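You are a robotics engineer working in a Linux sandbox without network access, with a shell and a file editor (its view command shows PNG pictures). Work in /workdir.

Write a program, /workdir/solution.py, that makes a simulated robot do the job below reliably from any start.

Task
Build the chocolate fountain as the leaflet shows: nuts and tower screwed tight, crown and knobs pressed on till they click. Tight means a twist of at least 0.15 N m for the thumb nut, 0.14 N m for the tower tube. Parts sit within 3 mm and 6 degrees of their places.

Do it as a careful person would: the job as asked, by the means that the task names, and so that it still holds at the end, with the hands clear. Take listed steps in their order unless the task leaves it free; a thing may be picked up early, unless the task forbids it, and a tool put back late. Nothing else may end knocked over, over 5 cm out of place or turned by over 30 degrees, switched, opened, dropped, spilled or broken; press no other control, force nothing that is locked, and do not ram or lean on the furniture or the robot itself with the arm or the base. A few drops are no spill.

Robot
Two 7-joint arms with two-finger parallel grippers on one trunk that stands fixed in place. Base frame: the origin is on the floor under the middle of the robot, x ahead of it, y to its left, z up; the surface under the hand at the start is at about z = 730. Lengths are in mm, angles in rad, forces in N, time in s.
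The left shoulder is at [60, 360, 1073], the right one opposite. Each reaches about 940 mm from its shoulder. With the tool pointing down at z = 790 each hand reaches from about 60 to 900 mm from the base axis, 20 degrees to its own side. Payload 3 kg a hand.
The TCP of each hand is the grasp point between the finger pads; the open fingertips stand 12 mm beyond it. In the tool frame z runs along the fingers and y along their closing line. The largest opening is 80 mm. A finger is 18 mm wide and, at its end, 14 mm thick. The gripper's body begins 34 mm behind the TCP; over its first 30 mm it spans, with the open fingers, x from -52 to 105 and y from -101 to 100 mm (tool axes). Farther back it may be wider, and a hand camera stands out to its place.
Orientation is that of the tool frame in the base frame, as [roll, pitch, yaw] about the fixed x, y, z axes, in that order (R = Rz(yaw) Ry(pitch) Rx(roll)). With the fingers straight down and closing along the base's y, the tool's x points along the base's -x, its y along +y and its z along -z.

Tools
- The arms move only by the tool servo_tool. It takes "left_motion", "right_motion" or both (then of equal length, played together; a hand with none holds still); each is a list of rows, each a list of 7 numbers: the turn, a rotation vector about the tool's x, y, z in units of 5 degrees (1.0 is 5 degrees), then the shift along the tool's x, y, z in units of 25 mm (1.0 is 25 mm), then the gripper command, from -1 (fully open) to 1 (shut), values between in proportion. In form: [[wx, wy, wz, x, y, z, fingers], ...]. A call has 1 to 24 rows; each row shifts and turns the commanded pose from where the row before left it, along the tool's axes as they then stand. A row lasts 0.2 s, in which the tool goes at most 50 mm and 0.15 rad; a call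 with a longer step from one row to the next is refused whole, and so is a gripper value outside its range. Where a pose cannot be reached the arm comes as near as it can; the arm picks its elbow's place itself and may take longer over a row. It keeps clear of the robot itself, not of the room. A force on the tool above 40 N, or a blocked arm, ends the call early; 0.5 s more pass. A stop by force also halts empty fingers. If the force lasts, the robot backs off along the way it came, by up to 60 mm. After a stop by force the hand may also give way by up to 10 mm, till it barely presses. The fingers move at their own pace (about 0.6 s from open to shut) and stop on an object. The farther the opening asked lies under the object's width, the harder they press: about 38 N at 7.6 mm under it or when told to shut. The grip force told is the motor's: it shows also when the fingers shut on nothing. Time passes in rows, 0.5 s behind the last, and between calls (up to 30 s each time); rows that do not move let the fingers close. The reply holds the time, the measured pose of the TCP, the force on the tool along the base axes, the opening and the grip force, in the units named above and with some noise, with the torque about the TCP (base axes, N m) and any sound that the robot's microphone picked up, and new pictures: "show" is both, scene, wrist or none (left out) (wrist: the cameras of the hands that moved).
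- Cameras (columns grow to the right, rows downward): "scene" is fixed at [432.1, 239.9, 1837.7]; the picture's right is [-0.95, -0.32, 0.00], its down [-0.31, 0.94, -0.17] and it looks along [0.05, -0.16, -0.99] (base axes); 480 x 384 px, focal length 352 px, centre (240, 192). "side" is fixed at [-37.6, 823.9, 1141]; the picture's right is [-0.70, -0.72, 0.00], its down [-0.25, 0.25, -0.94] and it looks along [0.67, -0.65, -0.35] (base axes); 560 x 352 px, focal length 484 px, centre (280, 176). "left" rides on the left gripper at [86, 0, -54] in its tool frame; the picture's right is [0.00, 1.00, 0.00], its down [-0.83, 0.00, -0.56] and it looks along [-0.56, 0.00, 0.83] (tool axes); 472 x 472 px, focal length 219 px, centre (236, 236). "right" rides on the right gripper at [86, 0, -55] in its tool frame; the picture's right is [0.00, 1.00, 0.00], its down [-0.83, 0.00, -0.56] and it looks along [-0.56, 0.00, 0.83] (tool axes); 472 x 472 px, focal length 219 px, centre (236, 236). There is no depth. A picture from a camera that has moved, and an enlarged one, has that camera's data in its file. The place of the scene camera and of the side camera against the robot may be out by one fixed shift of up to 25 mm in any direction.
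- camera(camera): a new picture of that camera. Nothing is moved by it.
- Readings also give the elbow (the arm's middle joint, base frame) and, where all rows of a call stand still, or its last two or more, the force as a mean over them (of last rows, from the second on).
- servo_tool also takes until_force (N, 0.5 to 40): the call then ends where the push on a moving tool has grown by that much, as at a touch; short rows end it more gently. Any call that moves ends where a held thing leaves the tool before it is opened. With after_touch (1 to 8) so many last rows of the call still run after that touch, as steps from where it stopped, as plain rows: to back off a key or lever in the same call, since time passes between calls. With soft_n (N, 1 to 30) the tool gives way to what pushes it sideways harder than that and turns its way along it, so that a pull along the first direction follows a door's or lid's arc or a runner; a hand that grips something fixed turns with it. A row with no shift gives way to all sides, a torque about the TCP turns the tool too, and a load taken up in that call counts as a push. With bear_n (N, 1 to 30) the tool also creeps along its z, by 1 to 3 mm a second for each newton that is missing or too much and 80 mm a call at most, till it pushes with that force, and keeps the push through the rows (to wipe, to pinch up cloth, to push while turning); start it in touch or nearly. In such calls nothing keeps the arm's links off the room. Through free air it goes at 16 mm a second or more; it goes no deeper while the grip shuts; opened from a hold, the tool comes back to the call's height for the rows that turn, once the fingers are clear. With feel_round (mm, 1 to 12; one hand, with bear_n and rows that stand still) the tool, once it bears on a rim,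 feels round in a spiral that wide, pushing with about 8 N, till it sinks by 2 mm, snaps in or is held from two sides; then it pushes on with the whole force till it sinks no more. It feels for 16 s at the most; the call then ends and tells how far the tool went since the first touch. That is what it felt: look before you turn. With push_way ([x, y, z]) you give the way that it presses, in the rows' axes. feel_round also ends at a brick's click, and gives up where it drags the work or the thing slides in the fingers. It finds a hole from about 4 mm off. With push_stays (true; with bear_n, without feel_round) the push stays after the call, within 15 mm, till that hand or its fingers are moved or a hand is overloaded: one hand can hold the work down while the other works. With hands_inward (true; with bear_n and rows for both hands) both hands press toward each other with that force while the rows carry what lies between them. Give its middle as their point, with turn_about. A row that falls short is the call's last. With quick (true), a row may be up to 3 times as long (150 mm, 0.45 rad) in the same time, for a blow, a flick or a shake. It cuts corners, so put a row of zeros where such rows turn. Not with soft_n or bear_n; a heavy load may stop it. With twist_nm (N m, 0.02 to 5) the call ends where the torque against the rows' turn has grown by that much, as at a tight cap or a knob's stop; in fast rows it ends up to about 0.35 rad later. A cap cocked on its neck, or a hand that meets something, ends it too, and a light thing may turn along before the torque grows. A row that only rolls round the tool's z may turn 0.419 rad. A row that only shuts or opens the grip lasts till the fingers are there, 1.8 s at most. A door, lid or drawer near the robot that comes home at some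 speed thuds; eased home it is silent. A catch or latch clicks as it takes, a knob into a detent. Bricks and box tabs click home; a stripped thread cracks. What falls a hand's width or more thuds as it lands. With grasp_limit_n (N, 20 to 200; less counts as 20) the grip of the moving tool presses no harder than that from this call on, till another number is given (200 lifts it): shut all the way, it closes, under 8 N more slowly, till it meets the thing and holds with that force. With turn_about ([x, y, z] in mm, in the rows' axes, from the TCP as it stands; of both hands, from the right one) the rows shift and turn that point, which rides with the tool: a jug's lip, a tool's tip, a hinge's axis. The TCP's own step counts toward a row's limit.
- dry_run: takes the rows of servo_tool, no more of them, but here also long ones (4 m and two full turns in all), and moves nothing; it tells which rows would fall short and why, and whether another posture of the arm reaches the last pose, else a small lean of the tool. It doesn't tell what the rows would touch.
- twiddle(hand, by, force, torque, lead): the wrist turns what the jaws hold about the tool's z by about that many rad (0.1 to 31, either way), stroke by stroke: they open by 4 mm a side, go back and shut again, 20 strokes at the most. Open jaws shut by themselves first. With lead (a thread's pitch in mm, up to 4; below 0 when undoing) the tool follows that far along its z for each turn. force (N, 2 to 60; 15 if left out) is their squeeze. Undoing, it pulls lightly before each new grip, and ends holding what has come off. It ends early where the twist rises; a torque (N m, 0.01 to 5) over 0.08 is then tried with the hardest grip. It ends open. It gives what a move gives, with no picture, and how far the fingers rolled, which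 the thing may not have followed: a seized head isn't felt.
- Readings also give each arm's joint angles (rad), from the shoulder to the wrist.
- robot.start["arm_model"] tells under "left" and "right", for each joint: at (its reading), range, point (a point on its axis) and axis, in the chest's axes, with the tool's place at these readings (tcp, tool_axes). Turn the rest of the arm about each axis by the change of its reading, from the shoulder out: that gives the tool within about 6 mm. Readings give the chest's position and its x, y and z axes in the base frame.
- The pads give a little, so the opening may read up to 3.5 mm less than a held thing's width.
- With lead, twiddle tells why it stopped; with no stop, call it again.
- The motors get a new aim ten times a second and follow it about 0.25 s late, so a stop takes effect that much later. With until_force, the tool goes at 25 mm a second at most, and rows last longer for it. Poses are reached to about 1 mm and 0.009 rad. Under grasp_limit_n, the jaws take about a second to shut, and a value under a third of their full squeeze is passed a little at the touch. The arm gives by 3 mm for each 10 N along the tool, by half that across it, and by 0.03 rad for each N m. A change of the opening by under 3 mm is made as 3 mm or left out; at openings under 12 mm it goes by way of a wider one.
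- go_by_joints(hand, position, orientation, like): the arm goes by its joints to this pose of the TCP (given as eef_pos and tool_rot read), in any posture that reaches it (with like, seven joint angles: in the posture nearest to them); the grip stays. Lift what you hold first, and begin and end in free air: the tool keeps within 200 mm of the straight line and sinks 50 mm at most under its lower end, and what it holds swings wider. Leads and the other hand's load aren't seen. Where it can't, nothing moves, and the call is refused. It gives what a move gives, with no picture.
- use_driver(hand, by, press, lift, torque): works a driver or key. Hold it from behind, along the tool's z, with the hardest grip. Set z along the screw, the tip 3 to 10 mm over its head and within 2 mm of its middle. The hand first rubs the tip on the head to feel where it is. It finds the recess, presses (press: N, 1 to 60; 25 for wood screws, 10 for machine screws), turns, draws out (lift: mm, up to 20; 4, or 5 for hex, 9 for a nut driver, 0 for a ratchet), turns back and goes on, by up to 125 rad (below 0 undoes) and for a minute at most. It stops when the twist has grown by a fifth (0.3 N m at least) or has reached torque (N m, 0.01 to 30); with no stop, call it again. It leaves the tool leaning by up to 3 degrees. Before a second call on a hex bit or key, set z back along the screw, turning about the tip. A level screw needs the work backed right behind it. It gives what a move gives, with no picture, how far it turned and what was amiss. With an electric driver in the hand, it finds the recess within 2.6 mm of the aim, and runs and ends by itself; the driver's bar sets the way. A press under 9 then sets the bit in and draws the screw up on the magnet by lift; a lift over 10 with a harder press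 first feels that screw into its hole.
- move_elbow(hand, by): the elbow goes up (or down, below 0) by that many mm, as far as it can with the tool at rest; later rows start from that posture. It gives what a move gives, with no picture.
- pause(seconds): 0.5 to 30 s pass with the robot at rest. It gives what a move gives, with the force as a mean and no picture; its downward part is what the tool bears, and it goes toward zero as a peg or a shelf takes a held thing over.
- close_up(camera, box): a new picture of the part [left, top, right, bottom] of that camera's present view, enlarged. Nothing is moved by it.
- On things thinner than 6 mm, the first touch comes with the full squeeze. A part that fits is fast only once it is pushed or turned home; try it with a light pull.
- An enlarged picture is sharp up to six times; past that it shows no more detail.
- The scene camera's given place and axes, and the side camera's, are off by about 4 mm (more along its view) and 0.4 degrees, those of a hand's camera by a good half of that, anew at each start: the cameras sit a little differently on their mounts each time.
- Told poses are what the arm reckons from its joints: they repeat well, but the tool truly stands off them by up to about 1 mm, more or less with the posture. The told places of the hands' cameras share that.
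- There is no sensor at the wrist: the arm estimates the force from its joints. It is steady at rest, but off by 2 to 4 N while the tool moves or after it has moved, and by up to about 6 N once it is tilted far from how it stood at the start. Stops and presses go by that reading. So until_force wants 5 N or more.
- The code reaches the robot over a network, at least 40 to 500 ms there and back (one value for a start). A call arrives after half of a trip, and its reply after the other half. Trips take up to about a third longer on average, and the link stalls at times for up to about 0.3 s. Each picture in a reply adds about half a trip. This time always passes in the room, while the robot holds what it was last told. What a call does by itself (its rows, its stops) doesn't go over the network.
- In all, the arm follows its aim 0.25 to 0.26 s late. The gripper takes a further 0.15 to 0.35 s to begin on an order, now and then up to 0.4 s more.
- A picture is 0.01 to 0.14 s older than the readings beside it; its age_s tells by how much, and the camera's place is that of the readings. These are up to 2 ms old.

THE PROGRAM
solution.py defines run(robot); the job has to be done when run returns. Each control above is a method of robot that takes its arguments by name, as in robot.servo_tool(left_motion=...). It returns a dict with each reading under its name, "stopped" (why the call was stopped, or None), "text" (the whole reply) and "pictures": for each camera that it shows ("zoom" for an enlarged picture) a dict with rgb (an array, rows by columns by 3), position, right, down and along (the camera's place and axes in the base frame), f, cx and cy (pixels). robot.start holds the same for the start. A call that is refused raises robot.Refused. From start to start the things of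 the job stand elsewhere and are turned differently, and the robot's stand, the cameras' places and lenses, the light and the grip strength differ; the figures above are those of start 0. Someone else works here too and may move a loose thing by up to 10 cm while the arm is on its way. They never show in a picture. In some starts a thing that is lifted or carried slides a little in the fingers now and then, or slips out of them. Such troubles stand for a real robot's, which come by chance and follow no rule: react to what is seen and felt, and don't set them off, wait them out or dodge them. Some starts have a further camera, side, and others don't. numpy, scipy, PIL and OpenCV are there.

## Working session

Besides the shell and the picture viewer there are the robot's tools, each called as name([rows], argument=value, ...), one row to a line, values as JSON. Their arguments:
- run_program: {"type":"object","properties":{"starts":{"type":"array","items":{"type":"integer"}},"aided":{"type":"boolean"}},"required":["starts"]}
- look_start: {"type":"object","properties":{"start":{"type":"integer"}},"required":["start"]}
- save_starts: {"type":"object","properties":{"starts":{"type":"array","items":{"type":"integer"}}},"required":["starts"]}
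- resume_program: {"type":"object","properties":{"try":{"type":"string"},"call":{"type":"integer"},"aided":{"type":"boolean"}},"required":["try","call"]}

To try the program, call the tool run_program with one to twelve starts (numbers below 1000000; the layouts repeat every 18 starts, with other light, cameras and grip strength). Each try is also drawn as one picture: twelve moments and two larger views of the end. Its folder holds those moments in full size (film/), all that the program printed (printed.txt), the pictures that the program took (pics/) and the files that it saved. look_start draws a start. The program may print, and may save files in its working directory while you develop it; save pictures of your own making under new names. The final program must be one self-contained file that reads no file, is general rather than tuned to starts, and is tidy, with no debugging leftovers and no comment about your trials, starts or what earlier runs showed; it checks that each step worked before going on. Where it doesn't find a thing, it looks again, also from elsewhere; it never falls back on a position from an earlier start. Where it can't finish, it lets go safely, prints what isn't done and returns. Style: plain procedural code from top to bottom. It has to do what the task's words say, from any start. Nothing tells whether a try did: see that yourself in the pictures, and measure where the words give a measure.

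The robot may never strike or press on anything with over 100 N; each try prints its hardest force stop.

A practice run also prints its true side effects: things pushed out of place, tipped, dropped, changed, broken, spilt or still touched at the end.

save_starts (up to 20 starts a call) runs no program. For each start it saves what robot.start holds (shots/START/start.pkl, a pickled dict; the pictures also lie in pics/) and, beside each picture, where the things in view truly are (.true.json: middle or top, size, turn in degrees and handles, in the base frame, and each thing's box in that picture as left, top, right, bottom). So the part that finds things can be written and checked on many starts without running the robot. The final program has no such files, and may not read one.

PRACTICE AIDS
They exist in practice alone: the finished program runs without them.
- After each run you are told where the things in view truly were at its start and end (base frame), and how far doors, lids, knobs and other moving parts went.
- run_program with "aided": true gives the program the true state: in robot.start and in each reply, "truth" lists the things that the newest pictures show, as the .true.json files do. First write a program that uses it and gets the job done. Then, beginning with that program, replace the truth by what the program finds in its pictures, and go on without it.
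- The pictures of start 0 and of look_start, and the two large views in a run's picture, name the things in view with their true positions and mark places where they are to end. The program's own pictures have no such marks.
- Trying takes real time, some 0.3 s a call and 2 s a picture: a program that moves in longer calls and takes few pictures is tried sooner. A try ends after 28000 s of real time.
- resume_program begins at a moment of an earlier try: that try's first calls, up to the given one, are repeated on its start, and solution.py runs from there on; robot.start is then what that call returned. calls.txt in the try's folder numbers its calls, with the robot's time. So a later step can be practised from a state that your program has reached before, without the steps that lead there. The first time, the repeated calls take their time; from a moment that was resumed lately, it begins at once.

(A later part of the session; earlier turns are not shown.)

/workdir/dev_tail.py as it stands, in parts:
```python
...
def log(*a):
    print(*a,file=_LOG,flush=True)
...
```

```bash
cd /workdir; cat > lg.sh <<'EOF'
#!/bin/bash
# brief log: only the unusual
grep -E '^(--|!!|\?\?|SURVEY|END|Traceback)|stopped|heard|REFUSED|fall short|out of reach|bear_n' runs/$1/log.txt | grep -vE 'loose\)|until_force=7.0.*the force on the tool changed' | sed -E 's/ M\[[^]]*\]//; s/the force on the tool changed by as much as was asked.*/force/; s/SURVEY.*MISSING/SURVEY MISSING/; s/twidd.* t[0-9]+ \[[^]]*\] F.*rolled/twiddle/; s/ +/ /g; s/\| stopped: the twist.*/tight/' | cut -c1-${2:-170} | awk '/^-- /{printf "%s; ", $0; next}{print}'; echo
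EOF
./lg.sh 030_start54;  ./lg.sh 030_start55
```

```text
SURVEY MISSING []
-- (set down seal ); -- basin t 116.4; ?? HOLD moved basin [-5.95 0.52 -0.25] 0.4
-- seal t 149.5; -- foot t 180.9; !! TROUBLE the foot is not where it was seen
SURVEY MISSING []
-- foot t 244.4; -- thumb nut t 273.4; #148 twiddle: 1.99 | strokes: 3 tight
-- thumb nut t 476.4; -- thumb nut t 504.6; -- tube t 532.5; ?? HOLD moved tube [ 0.82 0.24 -1.96] 0.3
#220 twiddle: 6.789 | strokes: 5 tight
-- auger t 685.4; ?? HOLD moved auger [ 1.81 -0.01 -2.14] 1.0
?? SEAT the auger does not sit at its place 
-- large tier t 731.0; -- sleeve t 766.1; -- medium tier t 797.9; -- sleeve t 840.9; -- small tier t 880.8; -- crown t 912.5; #366 servo left=24 until_force=7 t938 [668.7 149.1 936.6] F[-1.7 -1.4 1.1] o50.0 g39.0 stopped in row 24 (left hand): force
#367 servo left=6 until_force=15 t940 [668.9 149. 935.2] F[-6.7 0.4 13.4] o49.8 g38.3 heard: snap
-- red knob t 943.7; #385 servo left=15 until_force=7 t969 [559.2 189.7 774. ] F[-0.6 -0.6 1.9] o23.5 g39.0 stopped in row 13 (left hand): force
#386 servo left=6 until_force=15 t971 [559.2 189.8 773.9] F[-1.1 -0.9 2.9] o23.5 g38.9 stopped in row 6 (left hand): force
#391 servo left=18 until_force=15 t980 [558.9 190.3 786.9] F[-1.5 -0.6 1.9] o0.0 g26.5 stopped in row 13 (left hand): force
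#392 servo left=11 until_force=30 t982 [558.8 190.3 785.6] F[-2.1 -0.6 2.6] o0.0 g26.7 heard: snap | stopped in row 11 (left hand): force
-- white knob t 985.1; #412 servo right=15 until_force=7 t1015 [552.8 125.3 772.8] F[0.3 1.3 0.8] o23.5 g39.1 stopped in row 13 (right hand): force
#413 servo right=6 until_force=15 t1017 [552.8 125.4 772.8] F[0.1 0.7 1. ] o23.5 g38.6 stopped in row 6 (right hand): force
#418 servo right=18 until_force=15 t1026 [553.8 125.9 786. ] F[-0.7 1.2 0.9] o0.0 g26.4 stopped in row 14 (right hand): force
#419 servo right=11 until_force=30 t1029 [553.8 125.5 784.6] F[-4.9 -2.6 27.3] o0.0 g26.6 heard: snap
END 16 1037.5

SURVEY MISSING []
-- (set down red knob ); -- basin t 95.3; ?? HOLD moved basin [-3.01 -0.33 -1.08] 0.8
-- seal t 122.1; #75 servo right=1 t130 [515.2 -78.5 743.1] F[0.1 2.4 0.4] o22.3 g5.0 stopped in row 1 (right hand): the held thing left the tool; the commanded pose is now the measured o
-- foot t 146.1; #98 servo left=3 t162 [822. 77.8 786.4] F[0.7 4.2 1.9] o55.1 g0.0 stops so far: 1, the hardest at 40 N | stopped in row 3 (left hand): the force on the tool passed its li
#100 servo left=6 until_force=9 t164 [822.2 77.9 782.8] F[0.1 3.5 3.2] o55.1 g0.0 stops so far: 1, the hardest at 40 N | stopped in row 3 (left hand): force
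!! TROUBLE the fingers met something on their way to the foot
SURVEY MISSING []
-- foot t 215.1; -- (set down foot ); !! TROUBLE the place for the foot was not seen
-- (set down foot ); SURVEY MISSING []
-- foot t 308.4; !! TROUBLE the place for the foot was not seen
-- (set down foot ); SURVEY MISSING []
-- foot t 387.8; -- thumb nut t 412.7; !! TROUBLE the place for the thumb nut was not seen
Traceback (most recent call last):
END 3 434.0
```

```bash
cd /workdir; c(){ sed -E 's/ M\[[^]]*\]//; s/ +/ /g; s/the force on the tool changed by as much as was asked.*/force/' | cut -c1-${1:-150}; }; grep -B4 'TROUBLE' runs/030_start54/log.txt | c; grep -B3 'SEAT the auger' runs/030_start54/log.txt | c; echo; sed -n '/^-- foot t 146/,/TROUBLE/p' runs/030_start55/log.txt | c; grep -B4 'was not seen' runs/030_start55/log.txt | c; echo; grep -m1 -B8 'TROUBLE' runs/030_start59/log.txt | c 330; echo;  grep -m2 -B5 'TROUBLE' runs/030_start70/log.txt | c
```

```text
#89 servo right=21 t187 [ 377. -517.8 1061.7] F[ 1. 1.3 -0.4] o36.5 g0.1 
#90 dry every row is in reach
#91 servo left=15 t191 [762.4 252.7 840.7] F[-1.3 -1.4 1. ] o80.0 g0.2 
 find foot [746.04 319.95 730. ] moved [0.92 0.84 0. ] share 0.05
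!! TROUBLE the foot is not where it was seen
#244 servo left=1 t730 [670.3 147.4 932.2] F[-1.7 -1.2 -0.7] o23.0 g0.1 
#245 servo left=2 t731 [669.8 147.5 966.9] F[-0.4 -1.8 -0.3] o23.0 g0.1 
 loc [667.63 148.49 792.17] moved [-0.72 -0.66 0.17] tilt [ 0. -0.] dyaw 0.0 share 0.14
?? SEAT the auger does not sit at its place 

-- foot t 146.1
#89 servo right=19 t151 [ 378.1 -518.6 1059.1] F[1.3 0.8 0.3] o36.4 g0.1 
#90 dry every row is in reach
#91 servo left=18 t156 [837.7 88.4 840.7] F[0. 2.8 0.3] o79.9 g0.0 
 find foot [820.11 78.26 730.01] moved [-1. -0.78 0.01] share 0.82
 find foot [820.1 78.28 730.03] moved [-0.01 0.02 0.02] share 0.8
#94 dry every row is in reach
 pick foot left [820.1 78.28 752.15] lean 0.3 room 2.3
#95 servo left=4 t158 [820.8 78.3 785.6] F[-0.3 4.2 15.3] o55.1 g0.1 
#96 servo left=3 t160 [821.1 78.3 785.1] F[-2.3 8.3 26.4] o55.1 g0.0 
#97 servo left=3 t161 [821.6 78.2 785.5] F[-2.1 11.9 32.2] o55.1 g0.0 
#98 servo left=3 t162 [822. 77.8 786.4] F[0.7 4.2 1.9] o55.1 g0.0 stops so far: 1, the hardest at 40 N | stopped in row 3 (left hand): the force on th
#99 servo left=3 t163 [822.1 78.4 784.7] F[ 1.6 3.9 11.7] o55.1 g0.1 stops so far: 1, the hardest at 40 N
#100 servo left=6 until_force=9 t164 [822.2 77.9 782.8] F[0.1 3.5 3.2] o55.1 g0.0 stops so far: 1, the hardest at 40 N | stopped in row 3 (left hand):
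!! TROUBLE the fingers met something on their way to the foot
#140 servo left=3 t248 [580.7 161. 789.7] F[-0.7 1.6 1.2] o42.5 g40.7 stops so far: 1, the hardest at 40 N
#141 servo left=11 t251 [719. -65.1 851.6] F[-0.3 3. -0.5] o42.5 g40.9 stops so far: 1, the hardest at 40 N
 loc [718.76 -64.56 729.97] moved [-0.69 0.5 -0.03] tilt [0. 0.] dyaw 0.2 share 0.22
 loc [718.49 -64.6 730. ] moved [-0.96 0.46 -0. ] tilt [ 0. -0.] dyaw 0.5 share 0.18
!! TROUBLE the place for the foot was not seen
--
#174 servo left=3 t320 [520. 59.6 789.8] F[ 0.4 2.5 -1.4] o42.5 g41.1 stops so far: 1, the hardest at 40 N
#175 servo left=10 t323 [730.7 -78.6 850.3] F[-1. 2.7 -1.4] o42.5 g41.0 stops so far: 1, the hardest at 40 N
 loc [718.68 -65.04 729.99] moved [-0.77 0.02 -0.01] tilt [-0. 0.] dyaw 0.4 share 0.25
 loc [718.53 -65.05 730. ] moved [-0.92 0.01 -0. ] tilt [-0. 0.] dyaw 0.7 share 0.26
!! TROUBLE the place for the foot was not seen
--
#228 servo right=3 t430 [ 732.5 -205.5 803.4] F[-0.1 2.3 2.3] o23.8 g41.2 stops so far: 1, the hardest at 40 N
#229 servo right=18 t434 [834.7 -28.6 849.6] F[-0.7 -0.2 0. ] o23.8 g40.7 stops so far: 1, the hardest at 40 N
 loc [716.25 -66.55 730. ] moved [-2.5 -1.74 -0. ] tilt [-0. -0.] dyaw 0.4 share 0.0
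 loc [716.41 -66.25 730. ] moved [-2.34 -1.44 -0. ] tilt [-0. -0.] dyaw -0.2 share 0.0
!! TROUBLE the place for the thumb nut was not seen
--
 File "solution.py", line 1286, in bring
 take_aim(hand, kind, place, tool_for(HELD[hand], on_base(place), FOUNTAIN["axes"] @ turned)[1])
 ~~~~~~~~^^^^^^^^^^^^^^^^^^^^^^^^^^^^^^^^^^^^^^^^^^^^^^^^^^^^^^^^^^^^^^^^^^^^^^^^^^^^^^^^^^^^^^^
 File "solution.py", line 1262, in take_aim
 raise Trouble(f"the place for the {kind} was not seen")
<run_path>.Trouble: the place for the thumb nut was not seen

#197 servo right=15 t526 [ 381. -520.8 1058.6] F[ 0.7 -0.2 -0.3] o60.0 g0.0 
#198 servo left=11 t529 [652.8 -30.6 939.5] F[ 0.1 -0.1 -0.3] o34.6 g31.9 left hand out of reach, approached as far as the arm can: row 8 (row 8: joint 1 at its end (1 is at the shoulder); short by 5.0 mm and 0.017 rad)
 loc [659.19 -32.4 730. ] moved [ 1.76 -0.01 0. ] tilt [-0. 0.] dyaw 0.0 share 0.6
 loc [659.21 -32.4 730. ] moved [ 1.77 -0.01 -0. ] tilt [-0. 0.] dyaw 0.0 share 0.6
 loc [654.16 -35.92 829.13] moved [ 1.22 -2.23 0.26] tilt [-1.93 -0.4 ] dyaw 0.0 share 0.64
 loc [654.05 -35.89 829.06] moved [ 1.11 -2.21 0.19] tilt [-1.89 -0.27] dyaw 0.6 share 0.68
?? HOLD moved tube [-2.27 1.16 -0.22] 0.6
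#201 servo left=4 t532 [652.7 -30.8 940.3] F[ 0.1 0. -0.3] o34.6 g32.2 left hand out of reach, approached as far as the arm can: row 1 (row 1: joint 1 at its end (1 is at the shoulder); short by 10.0 mm and 0.035 rad)
!! TROUBLE the left hand did not get where it was sent

 find large tier [810.5 303.57 729.98] moved [ 0.07 0. -0.01] share 0.98
#217 dry every row is in reach
 pick large tier left [810.5 303.57 758.98] lean 0.0 room 40.0
#218 servo left=4 t600 [810.9 303.4 781.4] F[0.4 0.9 0.1] o55.5 g0.1 
#219 servo left=4 until_force=9 t602 [811.4 303.8 769.2] F[1.2 0.2 1.6] o55.5 g0.1 stopped in row 4 (left hand): force
!! TROUBLE the fingers met something on their way to the large tier
--
#242 servo left=1 t644 [788.3 347.5 759.6] F[-0.2 1.4 1.5] o42.2 g32.7 
#243 servo left=3 t646 [787.4 348.2 798.6] F[ 0.7 -0.2 -1.4] o42.2 g33.1 
#244 servo left=15 t650 [753.3 -8.2 979.1] F[ 0.8 0.1 -0.4] o42.2 g32.7 
 loc [712.38 -1.39 730. ] moved [ 0.89 -0.32 0. ] tilt [ 0. -0.] dyaw 0.0 share 0.17
 loc [712.39 -1.39 730. ] moved [ 0.9 -0.32 -0. ] tilt [ 0. -0.] dyaw 0.0 share 0.18
!! TROUBLE the place for the large tier was not seen
```

```bash
cd /workdir; wc -l src/*; cat src/00_head.py src/10_motion.py
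```

```text
  127 src/00_head.py
   96 src/10_motion.py
  201 src/20_vision.py
   91 src/30_find.py
  151 src/35_room.py
  259 src/40_survey.py
  308 src/50_handle.py
  195 src/60_build.py
 1428 total
"""Build the chocolate fountain as its leaflet shows. Lengths are in mm, in the robot's base frame."""
import functools
import itertools

import cv2
import numpy as np
from scipy.optimize import least_squares
from scipy.spatial.transform import Rotation

HANDS = ("left", "right")
UP = np.array([0.0, 0.0, 1.0])
DOWNWARD = np.diag([-1.0, 1.0, -1.0])
TABLE = 730.0
SHOULDER = {"left": np.array([60.0, 360.0, 1073.0]), "right": np.array([60.0, -360.0, 1073.0])}
WRIST_MIDDLE = {"left": -0.785, "right": 0.785}
WRIST_RANGE = 2.86
ARM = 713.0

AUGER_PITCH = 18.3
STUD_CIRCLE = 44.0
PINS = np.array([[-114.0, 32.0, 0.0], [-114.0, -32.0, 0.0]])
STUDS = STUD_CIRCLE * np.array([[1.0, 0.0, 0.0], [-0.5, 0.866, 0.0], [-0.5, -0.866, 0.0]])

# Each part, standing, from its bottom: rings (radius, z) that show from above, drums (radius, low, high) that
# make up its body, a circle on which to read its colour, and the range of that colour against the table's
# (red to green, green to blue, brightness). It is gripped at a height, where it has a width. Holes lie on the
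# studs' circle; a part with bores (radius, z) is known by its drums and those.
METAL, DARK = ((-0.45, -0.62, -0.4), (-0.1, -0.18, 1.3)), ((-0.45, -0.62, -1.6), (-0.1, -0.18, -0.15))
RED, RUST = ((0.2, -0.65, -2.0), (1.5, -0.14, 1.0)), ((0.2, -0.2, -1.5), (0.9, 0.25, 0.5))
WHITE = ((-0.45, -0.62, 0.2), (-0.1, -0.18, 1.6))
PARTS = {
    "base": dict(rings=[(70, 50)], drums=[(80, 0, 50)], spot=(58, 50), colour=RED),
    "base with basin": dict(rings=[(88, 82), (85, 82)], drums=[(88, 0, 82)], spot=(86.5, 82), colour=METAL),
    "basin": dict(rings=[(88, 32), (85, 32), (68, 3), (8.1, 3)], drums=[(88, 0, 32)], spot=(55, 3), colour=METAL,
                  holes=[(3.45, 3)], grip=(25, 3)),
    "seal": dict(rings=[(13.1, 9), (8.6, 9)], drums=[(13.1, 0, 9)], spot=(10.8, 9), colour=RUST, grip=(13, 26),
                 shut=23, bores=[(8.6, 9)]),
    "foot": dict(rings=[(21.5, 23), (19.1, 23)], drums=[(53, 0, 4), (21.5, 4, 23)], spot=(20.3, 23), colour=METAL,
                 holes=[(3.15, 4), (9, 4)], grip=(20, 43)),
    "thumb nut": dict(rings=[(12.5, 29)], drums=[(7.5, 0, 17), (12.5, 17, 29)], spot=(7, 30), colour=DARK,
                      grip=(31, 25), bores=[]),
    "tube": dict(rings=[(16.2, 124.5), (15.1, 124.5)], grip=(111, 35), bores=[(14.3, 0), (15.1, 124.5)],
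                 drums=[(16.2, 0, 2), (17.5, 2, 38), (21.5, 38, 42), (17.5, 42, 120), (16.2, 120, 124.5)]),
    "auger": dict(rings=[(5.4, 143)], drums=[(13.3, 0, 118), (6.6, 118, 141.5)], grip=(140, 13)),
    "large tier": dict(rings=[(21.5, 27), (17.9, 27), (60, 2)], drums=[(60, 0, 5), (45, 5, 12), (21.5, 12, 27)],
                       spot=(42, 9), colour=METAL, grip=(29, 43)),
    "medium tier": dict(rings=[(21.5, 25), (17.9, 25), (49, 2)], drums=[(49, 0, 5), (38, 5, 12), (21.5, 12, 25)],
                        spot=(35, 9), colour=METAL, grip=(27, 43)),
    "small tier": dict(rings=[(21.5, 23), (17.9, 23), (38, 2), (33, 8.6)], drums=[(38, 0, 10), (21.5, 10, 23)],
                       spot=(27, 11), colour=METAL, grip=(25, 43)),
    "sleeve": dict(rings=[(21.5, 14), (19.1, 14)], drums=[(21.5, 0, 14)], spot=(20.3, 14), colour=DARK, grip=(15, 43),
                   bores=[(19.1, 14)]),
    "crown": dict(rings=[(26, 30), (22.9, 30), (14, 18)], drums=[(21.5, 0, 18), (26, 18, 30)], spot=(24.5, 30),
                  colour=METAL, grip=(28, 52)),
    "red knob": dict(rings=[(12.4, 17)], drums=[(12.4, 0, 17)], spot=(7, 18), colour=RED, grip=(18, 25), bores=[]),
    "white knob": dict(rings=[(12.4, 17)], drums=[(12.4, 0, 17)], spot=(7, 18), colour=WHITE, grip=(18, 25), bores=[]),
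}

# The leaflet's steps: the part, its place on the base, and the height at which it first meets what is there.
# The knobs go on the pins of their colour. Threads: pitch, length, and the twist to tighten them with (N m).
STEPS = [("basin", 50 * UP, 75), ("seal", 53 * UP, 75), ("foot", 53 * UP, 75),
         *(("thumb nut", stud + 57 * UP, 70) for stud in STUDS), ("tube", 62 * UP, 76), ("auger", 62 * UP, 187),
         ("large tier", 91.3 * UP, 207), ("sleeve", 118.3 * UP, 207), ("medium tier", 121.3 * UP, 207),
         ("sleeve", 146.3 * UP, 207), ("small tier", 151.4 * UP, 207), ("crown", 177 * UP, 207),
         ("red knob", 24 * UP, 35), ("white knob", 24 * UP, 35)]
THREADS = {"thumb nut": (0.8, 5.0, 0.27), "tube": (2.8, 8.0, 0.25)}

NOW = {}        # the robot and its latest readings
JAWS = {}       # the opening last asked of each hand
LENS = {}       # how each hand's camera is told to sit on the tool
MOUNT = {}      # how far it was measured to be off that
HELD = {}       # what each hand holds, and where in the tool's frame
THINGS = []     # the loose parts on the table
CLUTTER = []    # everything else there, as posts (x, y, radius, top)
MISTAKEN = []   # sightings that a closer look has ruled out
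FAILED = []     # grips that went wrong
FOUNTAIN = {"on": []}   # where the base stands and what is on it


class Trouble(Exception):
    """A step did not go as it should."""


def other_than(hand):
    return HANDS[1 - HANDS.index(hand)]


def turn(vector):
    return Rotation.from_rotvec(vector).as_matrix()


def spin(angle):
    return turn(UP * angle)


def turn_of(matrix):
    return Rotation.from_matrix(matrix).as_rotvec()


def heading(angle):
    return np.array([np.cos(angle), np.sin(angle), 0.0])


def bearing(vector):
    return np.arctan2(vector[1], vector[0])


def wrapped(angle, period=2 * np.pi):
    return (angle + period / 2) % period - period / 2


def apart(a, b):
    return np.hypot(a[0] - b[0], a[1] - b[1])


def lean_of(direction):
    """The shortest turn that takes the vertical to this direction."""
    pivot = np.cross(UP, direction)
    sine = np.linalg.norm(pivot)
    return pivot * np.arctan2(sine, direction[2]) / max(sine, 1e-9)


def facing(yaw, lean=(0.0, 0.0, 0.0)):
    """Tool axes: fingers down, turned by yaw, then leaned."""
    return turn(lean) @ spin(yaw) @ DOWNWARD


# ---------------------------------------------------------------- moving

def call(control, **arguments):
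    reply = getattr(NOW["robot"], control)(**arguments)
    NOW.update(reply)
    NOW["sounds"] += " ".join(line for line in reply["text"].splitlines() if line.startswith("heard"))
    return reply


def pose(hand):
    return np.array(NOW[hand + "_eef_pos"], float), Rotation.from_euler("xyz", NOW[hand + "_tool_rot"]).as_matrix()


def wrist_roll(hand):
    """How far the last joint stands from the middle of its range, counted as a yaw."""
    return np.sign(SHOULDER[hand][1]) * NOW[hand + "_joint angles"][6] - WRIST_MIDDLE[hand]


def lean_and_yaw(hand, at, axes, roll=0.0):
    """The inverse of facing(), with the yaw counted the way that the wrist can turn: nearest to this roll."""
    lean = lean_of(-axes[:, 2])
    near = bearing(at - 207 * axes[:, 2] - SHOULDER[hand]) + WRIST_MIDDLE[hand] + roll
    return lean, near + wrapped(bearing((turn(-lean) @ axes @ DOWNWARD)[:, 0]) - near)


def rows_through(hand, poses, step=45.0, angle=0.14):
    at, axes = pose(hand)
    rows = []
    for to, to_axes in poses:
        swing = turn_of(axes.T @ to_axes)
        count = int(np.ceil(max(np.linalg.norm(to - at) / step, np.linalg.norm(swing) / angle, 0.5)))
        for _ in range(count):
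            shift = (to - at) @ axes / count
            rows.append([*np.degrees(swing / count) / 5, *shift / 25, 1 - JAWS[hand] / 40])
            axes = axes @ turn(swing / count)
        at = to
    return rows


def still(hand, count):
    return [[0.0] * 6 + [1 - JAWS[hand] / 40] for _ in range(count)]


def play(hand, rows, **options):
    for first in range(0, len(rows), 24):
        reply = call("servo_tool", **{hand + "_motion": rows[first:first + 24]}, **options)
        if reply["stopped"]:
            break
    return reply


def glide(hand, at, axes=None, step=45.0, **options):
    return play(hand, rows_through(hand, [(at, pose(hand)[1] if axes is None else axes)], step), **options)


def settle(hand, at, axes, within=0.45):
    """Go straight to a pose near by and correct what the arm misses it by."""
    for attempt in range(4):
        now, now_axes = pose(hand)
        askew = attempt < 2 and np.linalg.norm(turn_of(now_axes.T @ axes)) > 0.012
        if apart(at, now) < within + 0.1 * attempt and abs(at[2] - now[2]) < 1.0 and not askew:
            break
        goal = now + (at - now) * (0.6 if attempt else 1), axes if askew else now_axes
        play(hand, rows_through(hand, [goal], 20.0) + still(hand, 2))


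def set_jaws(hand, opening, **options):
    JAWS[hand] = float(np.clip(opening, 0, 80))
    return play(hand, still(hand, 1), **options)


def wrist_of(hand, at, axes):
    """The middle of the wrist, as seen from the shoulder."""
    flange = at - 207 * axes[:, 2] - SHOULDER[hand]
    across = flange - axes[:, 2] * (flange @ axes[:, 2])
    return flange - 88 * across / np.linalg.norm(across)


def drawn_in(hand, at, axes):
    """The pose, moved toward the shoulder if the arm is too short for it."""
    wrist = wrist_of(hand, at, axes)
    return at - wrist * (1, 1, 0) * max(1 - np.sqrt(max(ARM ** 2 - wrist[2] ** 2, 0)) / np.hypot(*wrist[:2]), 0), axes


def route(hand, start, goal, height, stride=1.0):
    """Poses from start to goal: up to the height, across while turning, and down."""
    (lean, yaw), (to_lean, to_yaw) = lean_and_yaw(hand, *start, wrist_roll(hand)), lean_and_yaw(hand, *goal)
    first, last = (np.append(at[:2], max(at[2], height)) for at, _ in (start, goal))
    swing = np.hypot(to_yaw - yaw, np.linalg.norm(to_lean - lean))
    count = int(np.ceil(max(np.linalg.norm(last - first) / 42, swing / 0.135, 1) / stride))
    poses = [(first, start[1])] if first[2] > start[0][2] + 1 else []
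    for share in np.arange(1, count + 1) / count:
        poses.append((first + share * (last - first), facing(yaw + share * (to_yaw - yaw), lean + share * (to_lean - lean))))
    return [drawn_in(hand, *each) for each in poses] + ([goal] if last[2] > goal[0][2] else [])
```

```bash
cd /workdir; cat src/20_vision.py src/30_find.py
```

```text
# ---------------------------------------------------------------- outlines in pictures

def camera_from(picture, hand):
    """A picture with its camera's place, put right by what is known of the mount."""
    told = np.column_stack([picture["right"], picture["down"], picture["along"]])
    camera = {"rgb": picture["rgb"].astype(np.float32), "f": picture["f"],
              "centre": np.array([picture["cx"], picture["cy"]], float),
              "tool": (*pose(hand), NOW[hand + "_opening"]),
              "told": (np.array(picture["position"], float), Rotation.from_matrix(told).as_matrix())}
    return remounted(camera, MOUNT[hand])


def remounted(camera, mount):
    at, axes = camera["told"]
    return dict(camera, at=at + axes @ mount[:3], axes=axes @ turn(mount[3:]))


def project(camera, points):
    local = (points - camera["at"]) @ camera["axes"]
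    return local[..., :2] / np.maximum(local[..., 2:], 1.0) * camera["f"] + camera["centre"]


def sample(image, pixels):
    pixels = (pixels - 0.5).astype(np.float32)
    return cv2.remap(image, pixels[..., 0], pixels[..., 1], cv2.INTER_LINEAR, borderMode=cv2.BORDER_REPLICATE)


def in_view(camera, points):
    """Which points lie in the picture and are not hidden by the camera's own fingers or palm."""
    pixels = project(camera, points)
    seen = np.all((pixels > 2) & (pixels < np.array(camera["rgb"].shape[1::-1]) - 2), axis=-1)
    at, axes, opening = camera["tool"]
    eye = (camera["at"] - at) @ axes
    ray = (points - at) @ axes - eye
    ray = np.where(abs(ray) < 1e-6, 1e-6, ray)
    boxes = [((-24, -104, -115), (24, 104, -36))]
    for side in (-1, 1):
        for z0, z1, inner, outer in ((-12, 11, -0.5, 15.5), (-24, -12, 5, 23), (-37, -24, 5, 28)):
            ys = sorted((side * (opening / 2 + inner), side * (opening / 2 + outer)))
            boxes.append(((-11, ys[0], z0), (11, ys[1], z1)))
    for low, high in boxes:
        a, b = (np.array(low) - eye) / ray, (np.array(high) - eye) / ray
        enter, leave = np.minimum(a, b).max(-1), np.maximum(a, b).min(-1)
        seen &= ~((enter < leave) & (enter < 1) & (leave > 0))
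    return seen


def edge_map(rgb):
    """Thin edges, each as the cosine and sine of twice the angle of its normal, weaker where it is faint."""
    light = cv2.GaussianBlur(np.log(rgb + 25), (0, 0), 0.7)
    down, right = cv2.Sobel(light, -1, 0, 1, scale=0.125), cv2.Sobel(light, -1, 1, 0, scale=0.125)
    cos2, sin2 = (right * right - down * down).sum(2), 2 * (right * down).sum(2)
    power, angle = np.hypot(cos2, sin2), np.arctan2(sin2, cos2) / 2
    index = np.stack(np.meshgrid(np.arange(rgb.shape[1]), np.arange(rgb.shape[0])), -1) + 0.5
    across = np.stack([np.cos(angle), np.sin(angle)], -1)
    ridge = (power >= sample(power, index + across)) & (power >= sample(power, index - across))
    weight = 2.4 * ridge / (power + 0.025 ** 2)
    return cv2.GaussianBlur(np.stack([cos2 * weight, sin2 * weight], -1).astype(np.float32), (0, 0), 0.9)


def outline(rings, spacing=1.5, most=72):
    """Points and tangents of level circles (radius, z) or (radius, z, x, y)."""
    points, tangents = [], []
    for radius, z, *middle in rings:
        count = int(np.clip(2 * np.pi * radius / spacing, 16, most))
        angles = (np.arange(count) + 0.37) * 2 * np.pi / count
        out = np.column_stack([np.cos(angles), np.sin(angles), np.zeros(count)])
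        points.append(out * radius + (*(middle or (0, 0)), z))
        tangents.append(np.cross(UP, out))
    return np.vstack(points), np.vstack(tangents)


def joined(*shapes):
    return tuple(np.vstack(arrays) for arrays in zip(*shapes))


def placed(shape, at, axes):
    return shape[0] @ axes.T + at, shape[1] @ axes.T


def unhidden(shape, eye, drums):
    """The part of an outline that stacked cylinders (radius, low, high) do not hide from the eye."""
    points, tangents = shape
    rays = (eye - points) / np.linalg.norm(eye - points, axis=1, keepdims=True)
    probes = points[:, None] + rays[:, None] * np.arange(1.0, 80.0)[:, None]
    out, z = np.hypot(probes[..., 0], probes[..., 1]), probes[..., 2]
    hidden = np.any([(out < radius - 0.1) & (z > low) & (z < high) for radius, low, high in drums], axis=(0, 2))
    return points[~hidden], tangents[~hidden]


def turned_outline(eye, drums, bores=()):
    """What stacked cylinders show to an eye in their own frame: rims, sides and bores."""
    rims = [(radius, z) for radius, *ends in drums for z in ends]
    rims = [(radius, z) for radius, z in rims if not any(z == level and 0 < abs(radius - other) < 2 for other, level in rims)]
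    shapes = [outline(rims + list(bores))]
    for radius, low, high in drums:
        heights = np.arange(low + 1, high, 1.5)[:, None] * UP
        for side in (-1, 1) if np.hypot(*eye[:2]) > radius + 0.2 * abs(eye[2] - high) else ():
            edge = radius * heading(bearing(eye) + side * np.arccos(radius / np.hypot(*eye[:2])))
            shapes.append((edge + heights, 0 * heights + UP))
    return unhidden(joined(*shapes), eye, drums)


def likeliest(camera, posed, reach):
    """A few different sets of numbers within +-reach at which the outline that posed() gives lies on edges."""
    chance = np.random.default_rng(0)
    numbers = chance.uniform(-1, 1, (5000, len(reach))) * reach
    numbers[:1500] *= chance.uniform(0, 0.6, (1500, 1))
    points = posed(np.zeros((1, len(reach))))[0][0]
    seen = np.flatnonzero(in_view(camera, points))
    if len(seen) < 12:
        return numbers[:0]
    seen = seen[::len(seen) // 90 + 1]
    pixels = project(camera, posed(np.vstack([0 * reach, np.diag(reach)]), seen)[0])
    sway = np.maximum(np.linalg.norm(pixels[1:] - pixels[0], axis=2).mean(1), 1e-6)
    blur = 2.0
    while blur < 8 and np.prod(np.maximum(sway / blur, 1)) > 2500:
        blur *= 2
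    for blur in (blur, max(blur / 2, 1.5), 1.5):
        small = cv2.resize(camera["rgb"], None, fx=1 / blur, fy=1 / blur, interpolation=cv2.INTER_AREA)
        edges = np.pad(edge_map(small), ((1, 1), (1, 1), (0, 0)))
        points, tangents = posed(numbers, seen)
        pixels = project(camera, points)
        run, rise = np.moveaxis(project(camera, points + 0.1 * tangents) - pixels, -1, 0)
        found = sample(edges, pixels / blur + 1)
        match = (found[..., 0] * (rise * rise - run * run) - found[..., 1] * 2 * run * rise) / (run * run + rise * rise + 1e-12)
        order = np.argsort(-match.mean(1))[:300]
        pixels, best = pixels[order], []
        while len(order) and len(best) < 12:
            best.append(numbers[order[0]])
            other = np.linalg.norm(pixels - pixels[0], axis=2).mean(1) > 2 * blur
            order, pixels = order[other], pixels[other]
        jitter = np.minimum(blur / sway, 0.3) * reach * chance.uniform(0, 1.5, (100 * len(best), 1))
        numbers = np.clip(np.repeat(best, 100, axis=0) + jitter * chance.normal(size=jitter.shape), -reach, reach)
    return np.array(best[:3])


def nearest_edges(camera, points, tangents, span):
    """For each outline point the nearest clear edge within `span` pixels: its pixel, its normal, and if there is one."""
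    if "light" not in camera:
        camera["light"] = cv2.GaussianBlur(np.sqrt(camera["rgb"] + 10), (0, 0), 1.0)
    pixels = project(camera, points)
    along = project(camera, points + 0.1 * tangents) - pixels
    along /= np.linalg.norm(along, axis=1, keepdims=True) + 1e-9
    normals = along[:, ::-1] * (1, -1)
    steps = np.arange(-np.ceil(span) - 1, np.ceil(span) + 1.1, 0.5)
    line = pixels[:, None] + steps[None, :, None] * normals[:, None]
    behind, here, ahead = (sample(camera["light"], line + k * along[:, None]) for k in (-1.5, 0, 1.5))
    profile = (behind + here + ahead) / 3
    slope = np.linalg.norm(profile[:, 2:] - profile[:, :-2], axis=2)
    slant = np.linalg.norm(ahead - behind, axis=2)[:, 1:-1] / 3
    steps = steps[1:-1]
    middle = slope[:, 1:-1]
    crests = (middle >= slope[:, :-2]) & (middle > slope[:, 2:]) & (middle > 2.5 * slant[:, 1:-1])
    merit = crests * np.minimum(middle, 0.5 * slope.max(1, keepdims=True)) * np.exp(-0.7 * (steps[1:-1] / span) ** 2)
    best, row = merit.argmax(1) + 1, np.arange(len(points))
    before, top, after = slope[row, best - 1], slope[row, best], slope[row, best + 1]
    offset = steps[best] + 0.25 * (before - after) / np.minimum(before - 2 * top + after, -1e-6)
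    return pixels + normals * offset[:, None], normals, (merit.max(1) > 0) & (top > 0.15)


def refine(camera, posed, numbers, spread):
    """Fit the numbers to the edges. Returns them and the share of the visible outline that then lies on an edge."""
    trials = np.vstack([0 * spread, np.diag(spread) * 1e-3])
    for span in (5, 4, 3, 3):
        points, tangents = (array[0] for array in posed(numbers[None]))
        edges, normals, found = nearest_edges(camera, points, tangents, span)
        seen = in_view(camera, points)
        found = np.flatnonzero(found & seen)
        if len(found) < 12:
            return numbers, 0.0
        for _ in range(3):
            misses = ((project(camera, posed(numbers + trials, found)[0]) - edges[found]) * normals[found]).sum(2)
            miss, slopes = misses[0], (misses[1:] - misses[0]) * 1e3
            weights = 1 / (1 + (miss / max(0.4, 1.5 * np.median(abs(miss)))) ** 2) ** 2
            normal = (slopes * weights) @ slopes.T + 8 * np.eye(len(spread))
            numbers = numbers - spread * np.linalg.solve(normal, slopes @ (weights * miss) + 8 * numbers / spread)
    return numbers, float((abs(miss) < 1.0).sum() / max(seen.sum(), 0.5 * len(seen)))


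def locate(camera, shape, at, axes, reach, frame=np.eye(3), pivot=None):
    """Find an outline whose place and turn may be off by `reach` (three shifts, three turns) along the frame's axes.

    Returns its place, its axes and the share of it that was seen there."""
    points, tangents = placed(shape, at, axes)
    middle = points.mean(0)
    pivot = middle if pivot is None else pivot
    swell = (points - middle) / np.linalg.norm(points - middle, axis=1).mean()
    reach = np.maximum([*reach, 0.2], 1e-4)

    def posed(numbers, which=slice(None)):
        turns = turn(-numbers[:, 3:6] @ frame.T)
        moved = (points[which] - pivot + swell[which] * numbers[:, 6, None, None]) @ turns
        return moved + pivot + (numbers[:, :3] @ frame.T)[:, None], tangents[which] @ turns

    fits = [refine(camera, posed, numbers, reach / 2) for numbers in likeliest(camera, posed, reach)]
    numbers, share = max(fits, key=lambda fit: fit[1], default=(0 * reach, 0.0))
    turned = turn(frame @ numbers[3:6])
    return pivot + turned @ (at - pivot) + frame @ numbers[:3], turned @ axes, share


# ---------------------------------------------------------------- the parts' shapes, and looking at them

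def radius_of(kind):
    return max(radius for radius, _, _ in PARTS[kind]["drums"])


def core_of(kind):
    """The radius within which nothing else can stand."""
    return 21.5 if kind == "foot" else radius_of(kind)


def height_of(kind):
    return PARTS[kind]["drums"][-1][2]


def at_studs(rings):
    return outline([(radius, z, x, y) for radius, z in rings for x, y, _ in STUDS])


def helix(eye):
    """The edge of the auger's flights, as far as the eye sees it."""
    z = np.linspace(38, 118, 180)
    angle = z * 2 * np.pi / AUGER_PITCH
    edge = (np.column_stack([13.3 * np.cos(angle), 13.3 * np.sin(angle), z]),
            np.column_stack([-np.sin(angle), np.cos(angle), np.full(len(z), 0.22)]))
    return unhidden(edge, eye, [(12.3, 0, 102), (6.6, 102, 141.5)])


def shape_of(kind, eye, at, axes):
    """The outline, in its own frame, that a part at this pose shows to the eye."""
    part, eye = PARTS[kind], (eye - at) @ axes
    if kind == "auger":
        return joined(helix(eye), turned_outline(eye, [(6.6, 110, 141.5)], part["rings"]))
    if "bores" in part:
        return turned_outline(eye, part["drums"], part["bores"])
    return joined(outline(part["rings"]), at_studs(part["holes"])) if "holes" in part else outline(part["rings"])


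def find_part(camera, kind, at, axes, reach, rise=0.3):
    """Find a part that rests within `reach` of this place and within `rise` of its height, turned any way."""
    shape = shape_of(kind, camera["at"], at, axes)
    if axes[2, 2] < 0.5:
        return locate(camera, shape, at, axes, (reach, reach, rise, 0, 0.03 * rise, 0.015 * reach), spin(bearing(axes[:, 2])))
    if kind == "auger":
        fits = []
        for turned in (axes @ spin(yaw) for yaw in (0, 2.1, -2.1)):
            there, turned, _ = locate(camera, shape_of(kind, camera["at"], at, turned), at, turned, (reach, reach, 0, 0, 0, 1.1), pivot=at)
            for lean in (0.07, 0.01):
                shape = shape_of(kind, camera["at"], there, turned)
                there, turned, share = locate(camera, shape, there, turned, (50 * lean, 50 * lean, rise, lean, lean, 0.3))
            fits.append((there, turned, share))
        return max(fits, key=lambda fit: fit[2])
    if "holes" in PARTS[kind]:
        at, _, _ = locate(camera, outline(PARTS[kind]["rings"]), at, axes, (reach, reach, rise, 0, 0, 0))
        _, axes, _ = locate(camera, at_studs(PARTS[kind]["holes"]), at, axes, (1, 1, 0, 0, 0, 1.1), pivot=at)
        return locate(camera, shape, at, axes, (1, 1, 0.3, 0, 0, 0.05), pivot=at)
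    return locate(camera, shape, at, axes, (reach, reach, rise, 0, 0, 0))


def look(hand, points, margin=4.0):
    """An enlarged picture from the hand's camera that takes in these points."""
    at, axes = pose(hand)
    lens = LENS[hand]
    eye = dict(lens, at=at + axes @ lens["at"], axes=axes @ lens["axes"])
    shifts = margin * np.array([[1, 1, 0], [1, -1, 0], [-1, 1, 0], [-1, -1, 0]])
    pixels = np.clip(project(eye, np.reshape(points, (-1, 1, 3)) + shifts).reshape(-1, 2), 0, lens["size"])
    half = np.clip(np.ptp(pixels, axis=0).max() / 2 + 3, lens["size"].max() / 12, lens["size"].min() / 2)
    middle = np.clip((pixels.min(0) + pixels.max(0)) / 2, half, lens["size"] - half)
    reply = call("close_up", camera=hand, box=[float(edge) for edge in (*middle - half, *middle + half)])
    return camera_from(reply["pictures"]["zoom"], hand)


def solve_mount(hand, views, height):
    """Set the camera's mount so that all views of one point, of known height, agree. Returns the worst misfit."""
    spread = np.array([3.0] * 3 + [0.005] * 3 + [50, 50, 0.7])
    guess = np.array([0.0] * 6 + [*views[-1][1][:2], height])

    def misses(change):
        numbers, result = guess + change * spread, [change]
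        for camera, point in views:
            seen = (point - camera["at"]) @ camera["axes"]
            moved = remounted(camera, numbers[:6])
            due = (numbers[6:] - moved["at"]) @ moved["axes"]
            result += [np.cross(due, seen) / np.linalg.norm(seen) / 0.12, [np.linalg.norm(due) - np.linalg.norm(seen)]]
        return np.concatenate(result)

    answer = least_squares(misses, np.zeros(9))
    MOUNT[hand] = answer.x[:6] * spread[:6]
    return abs(answer.fun).max()
```

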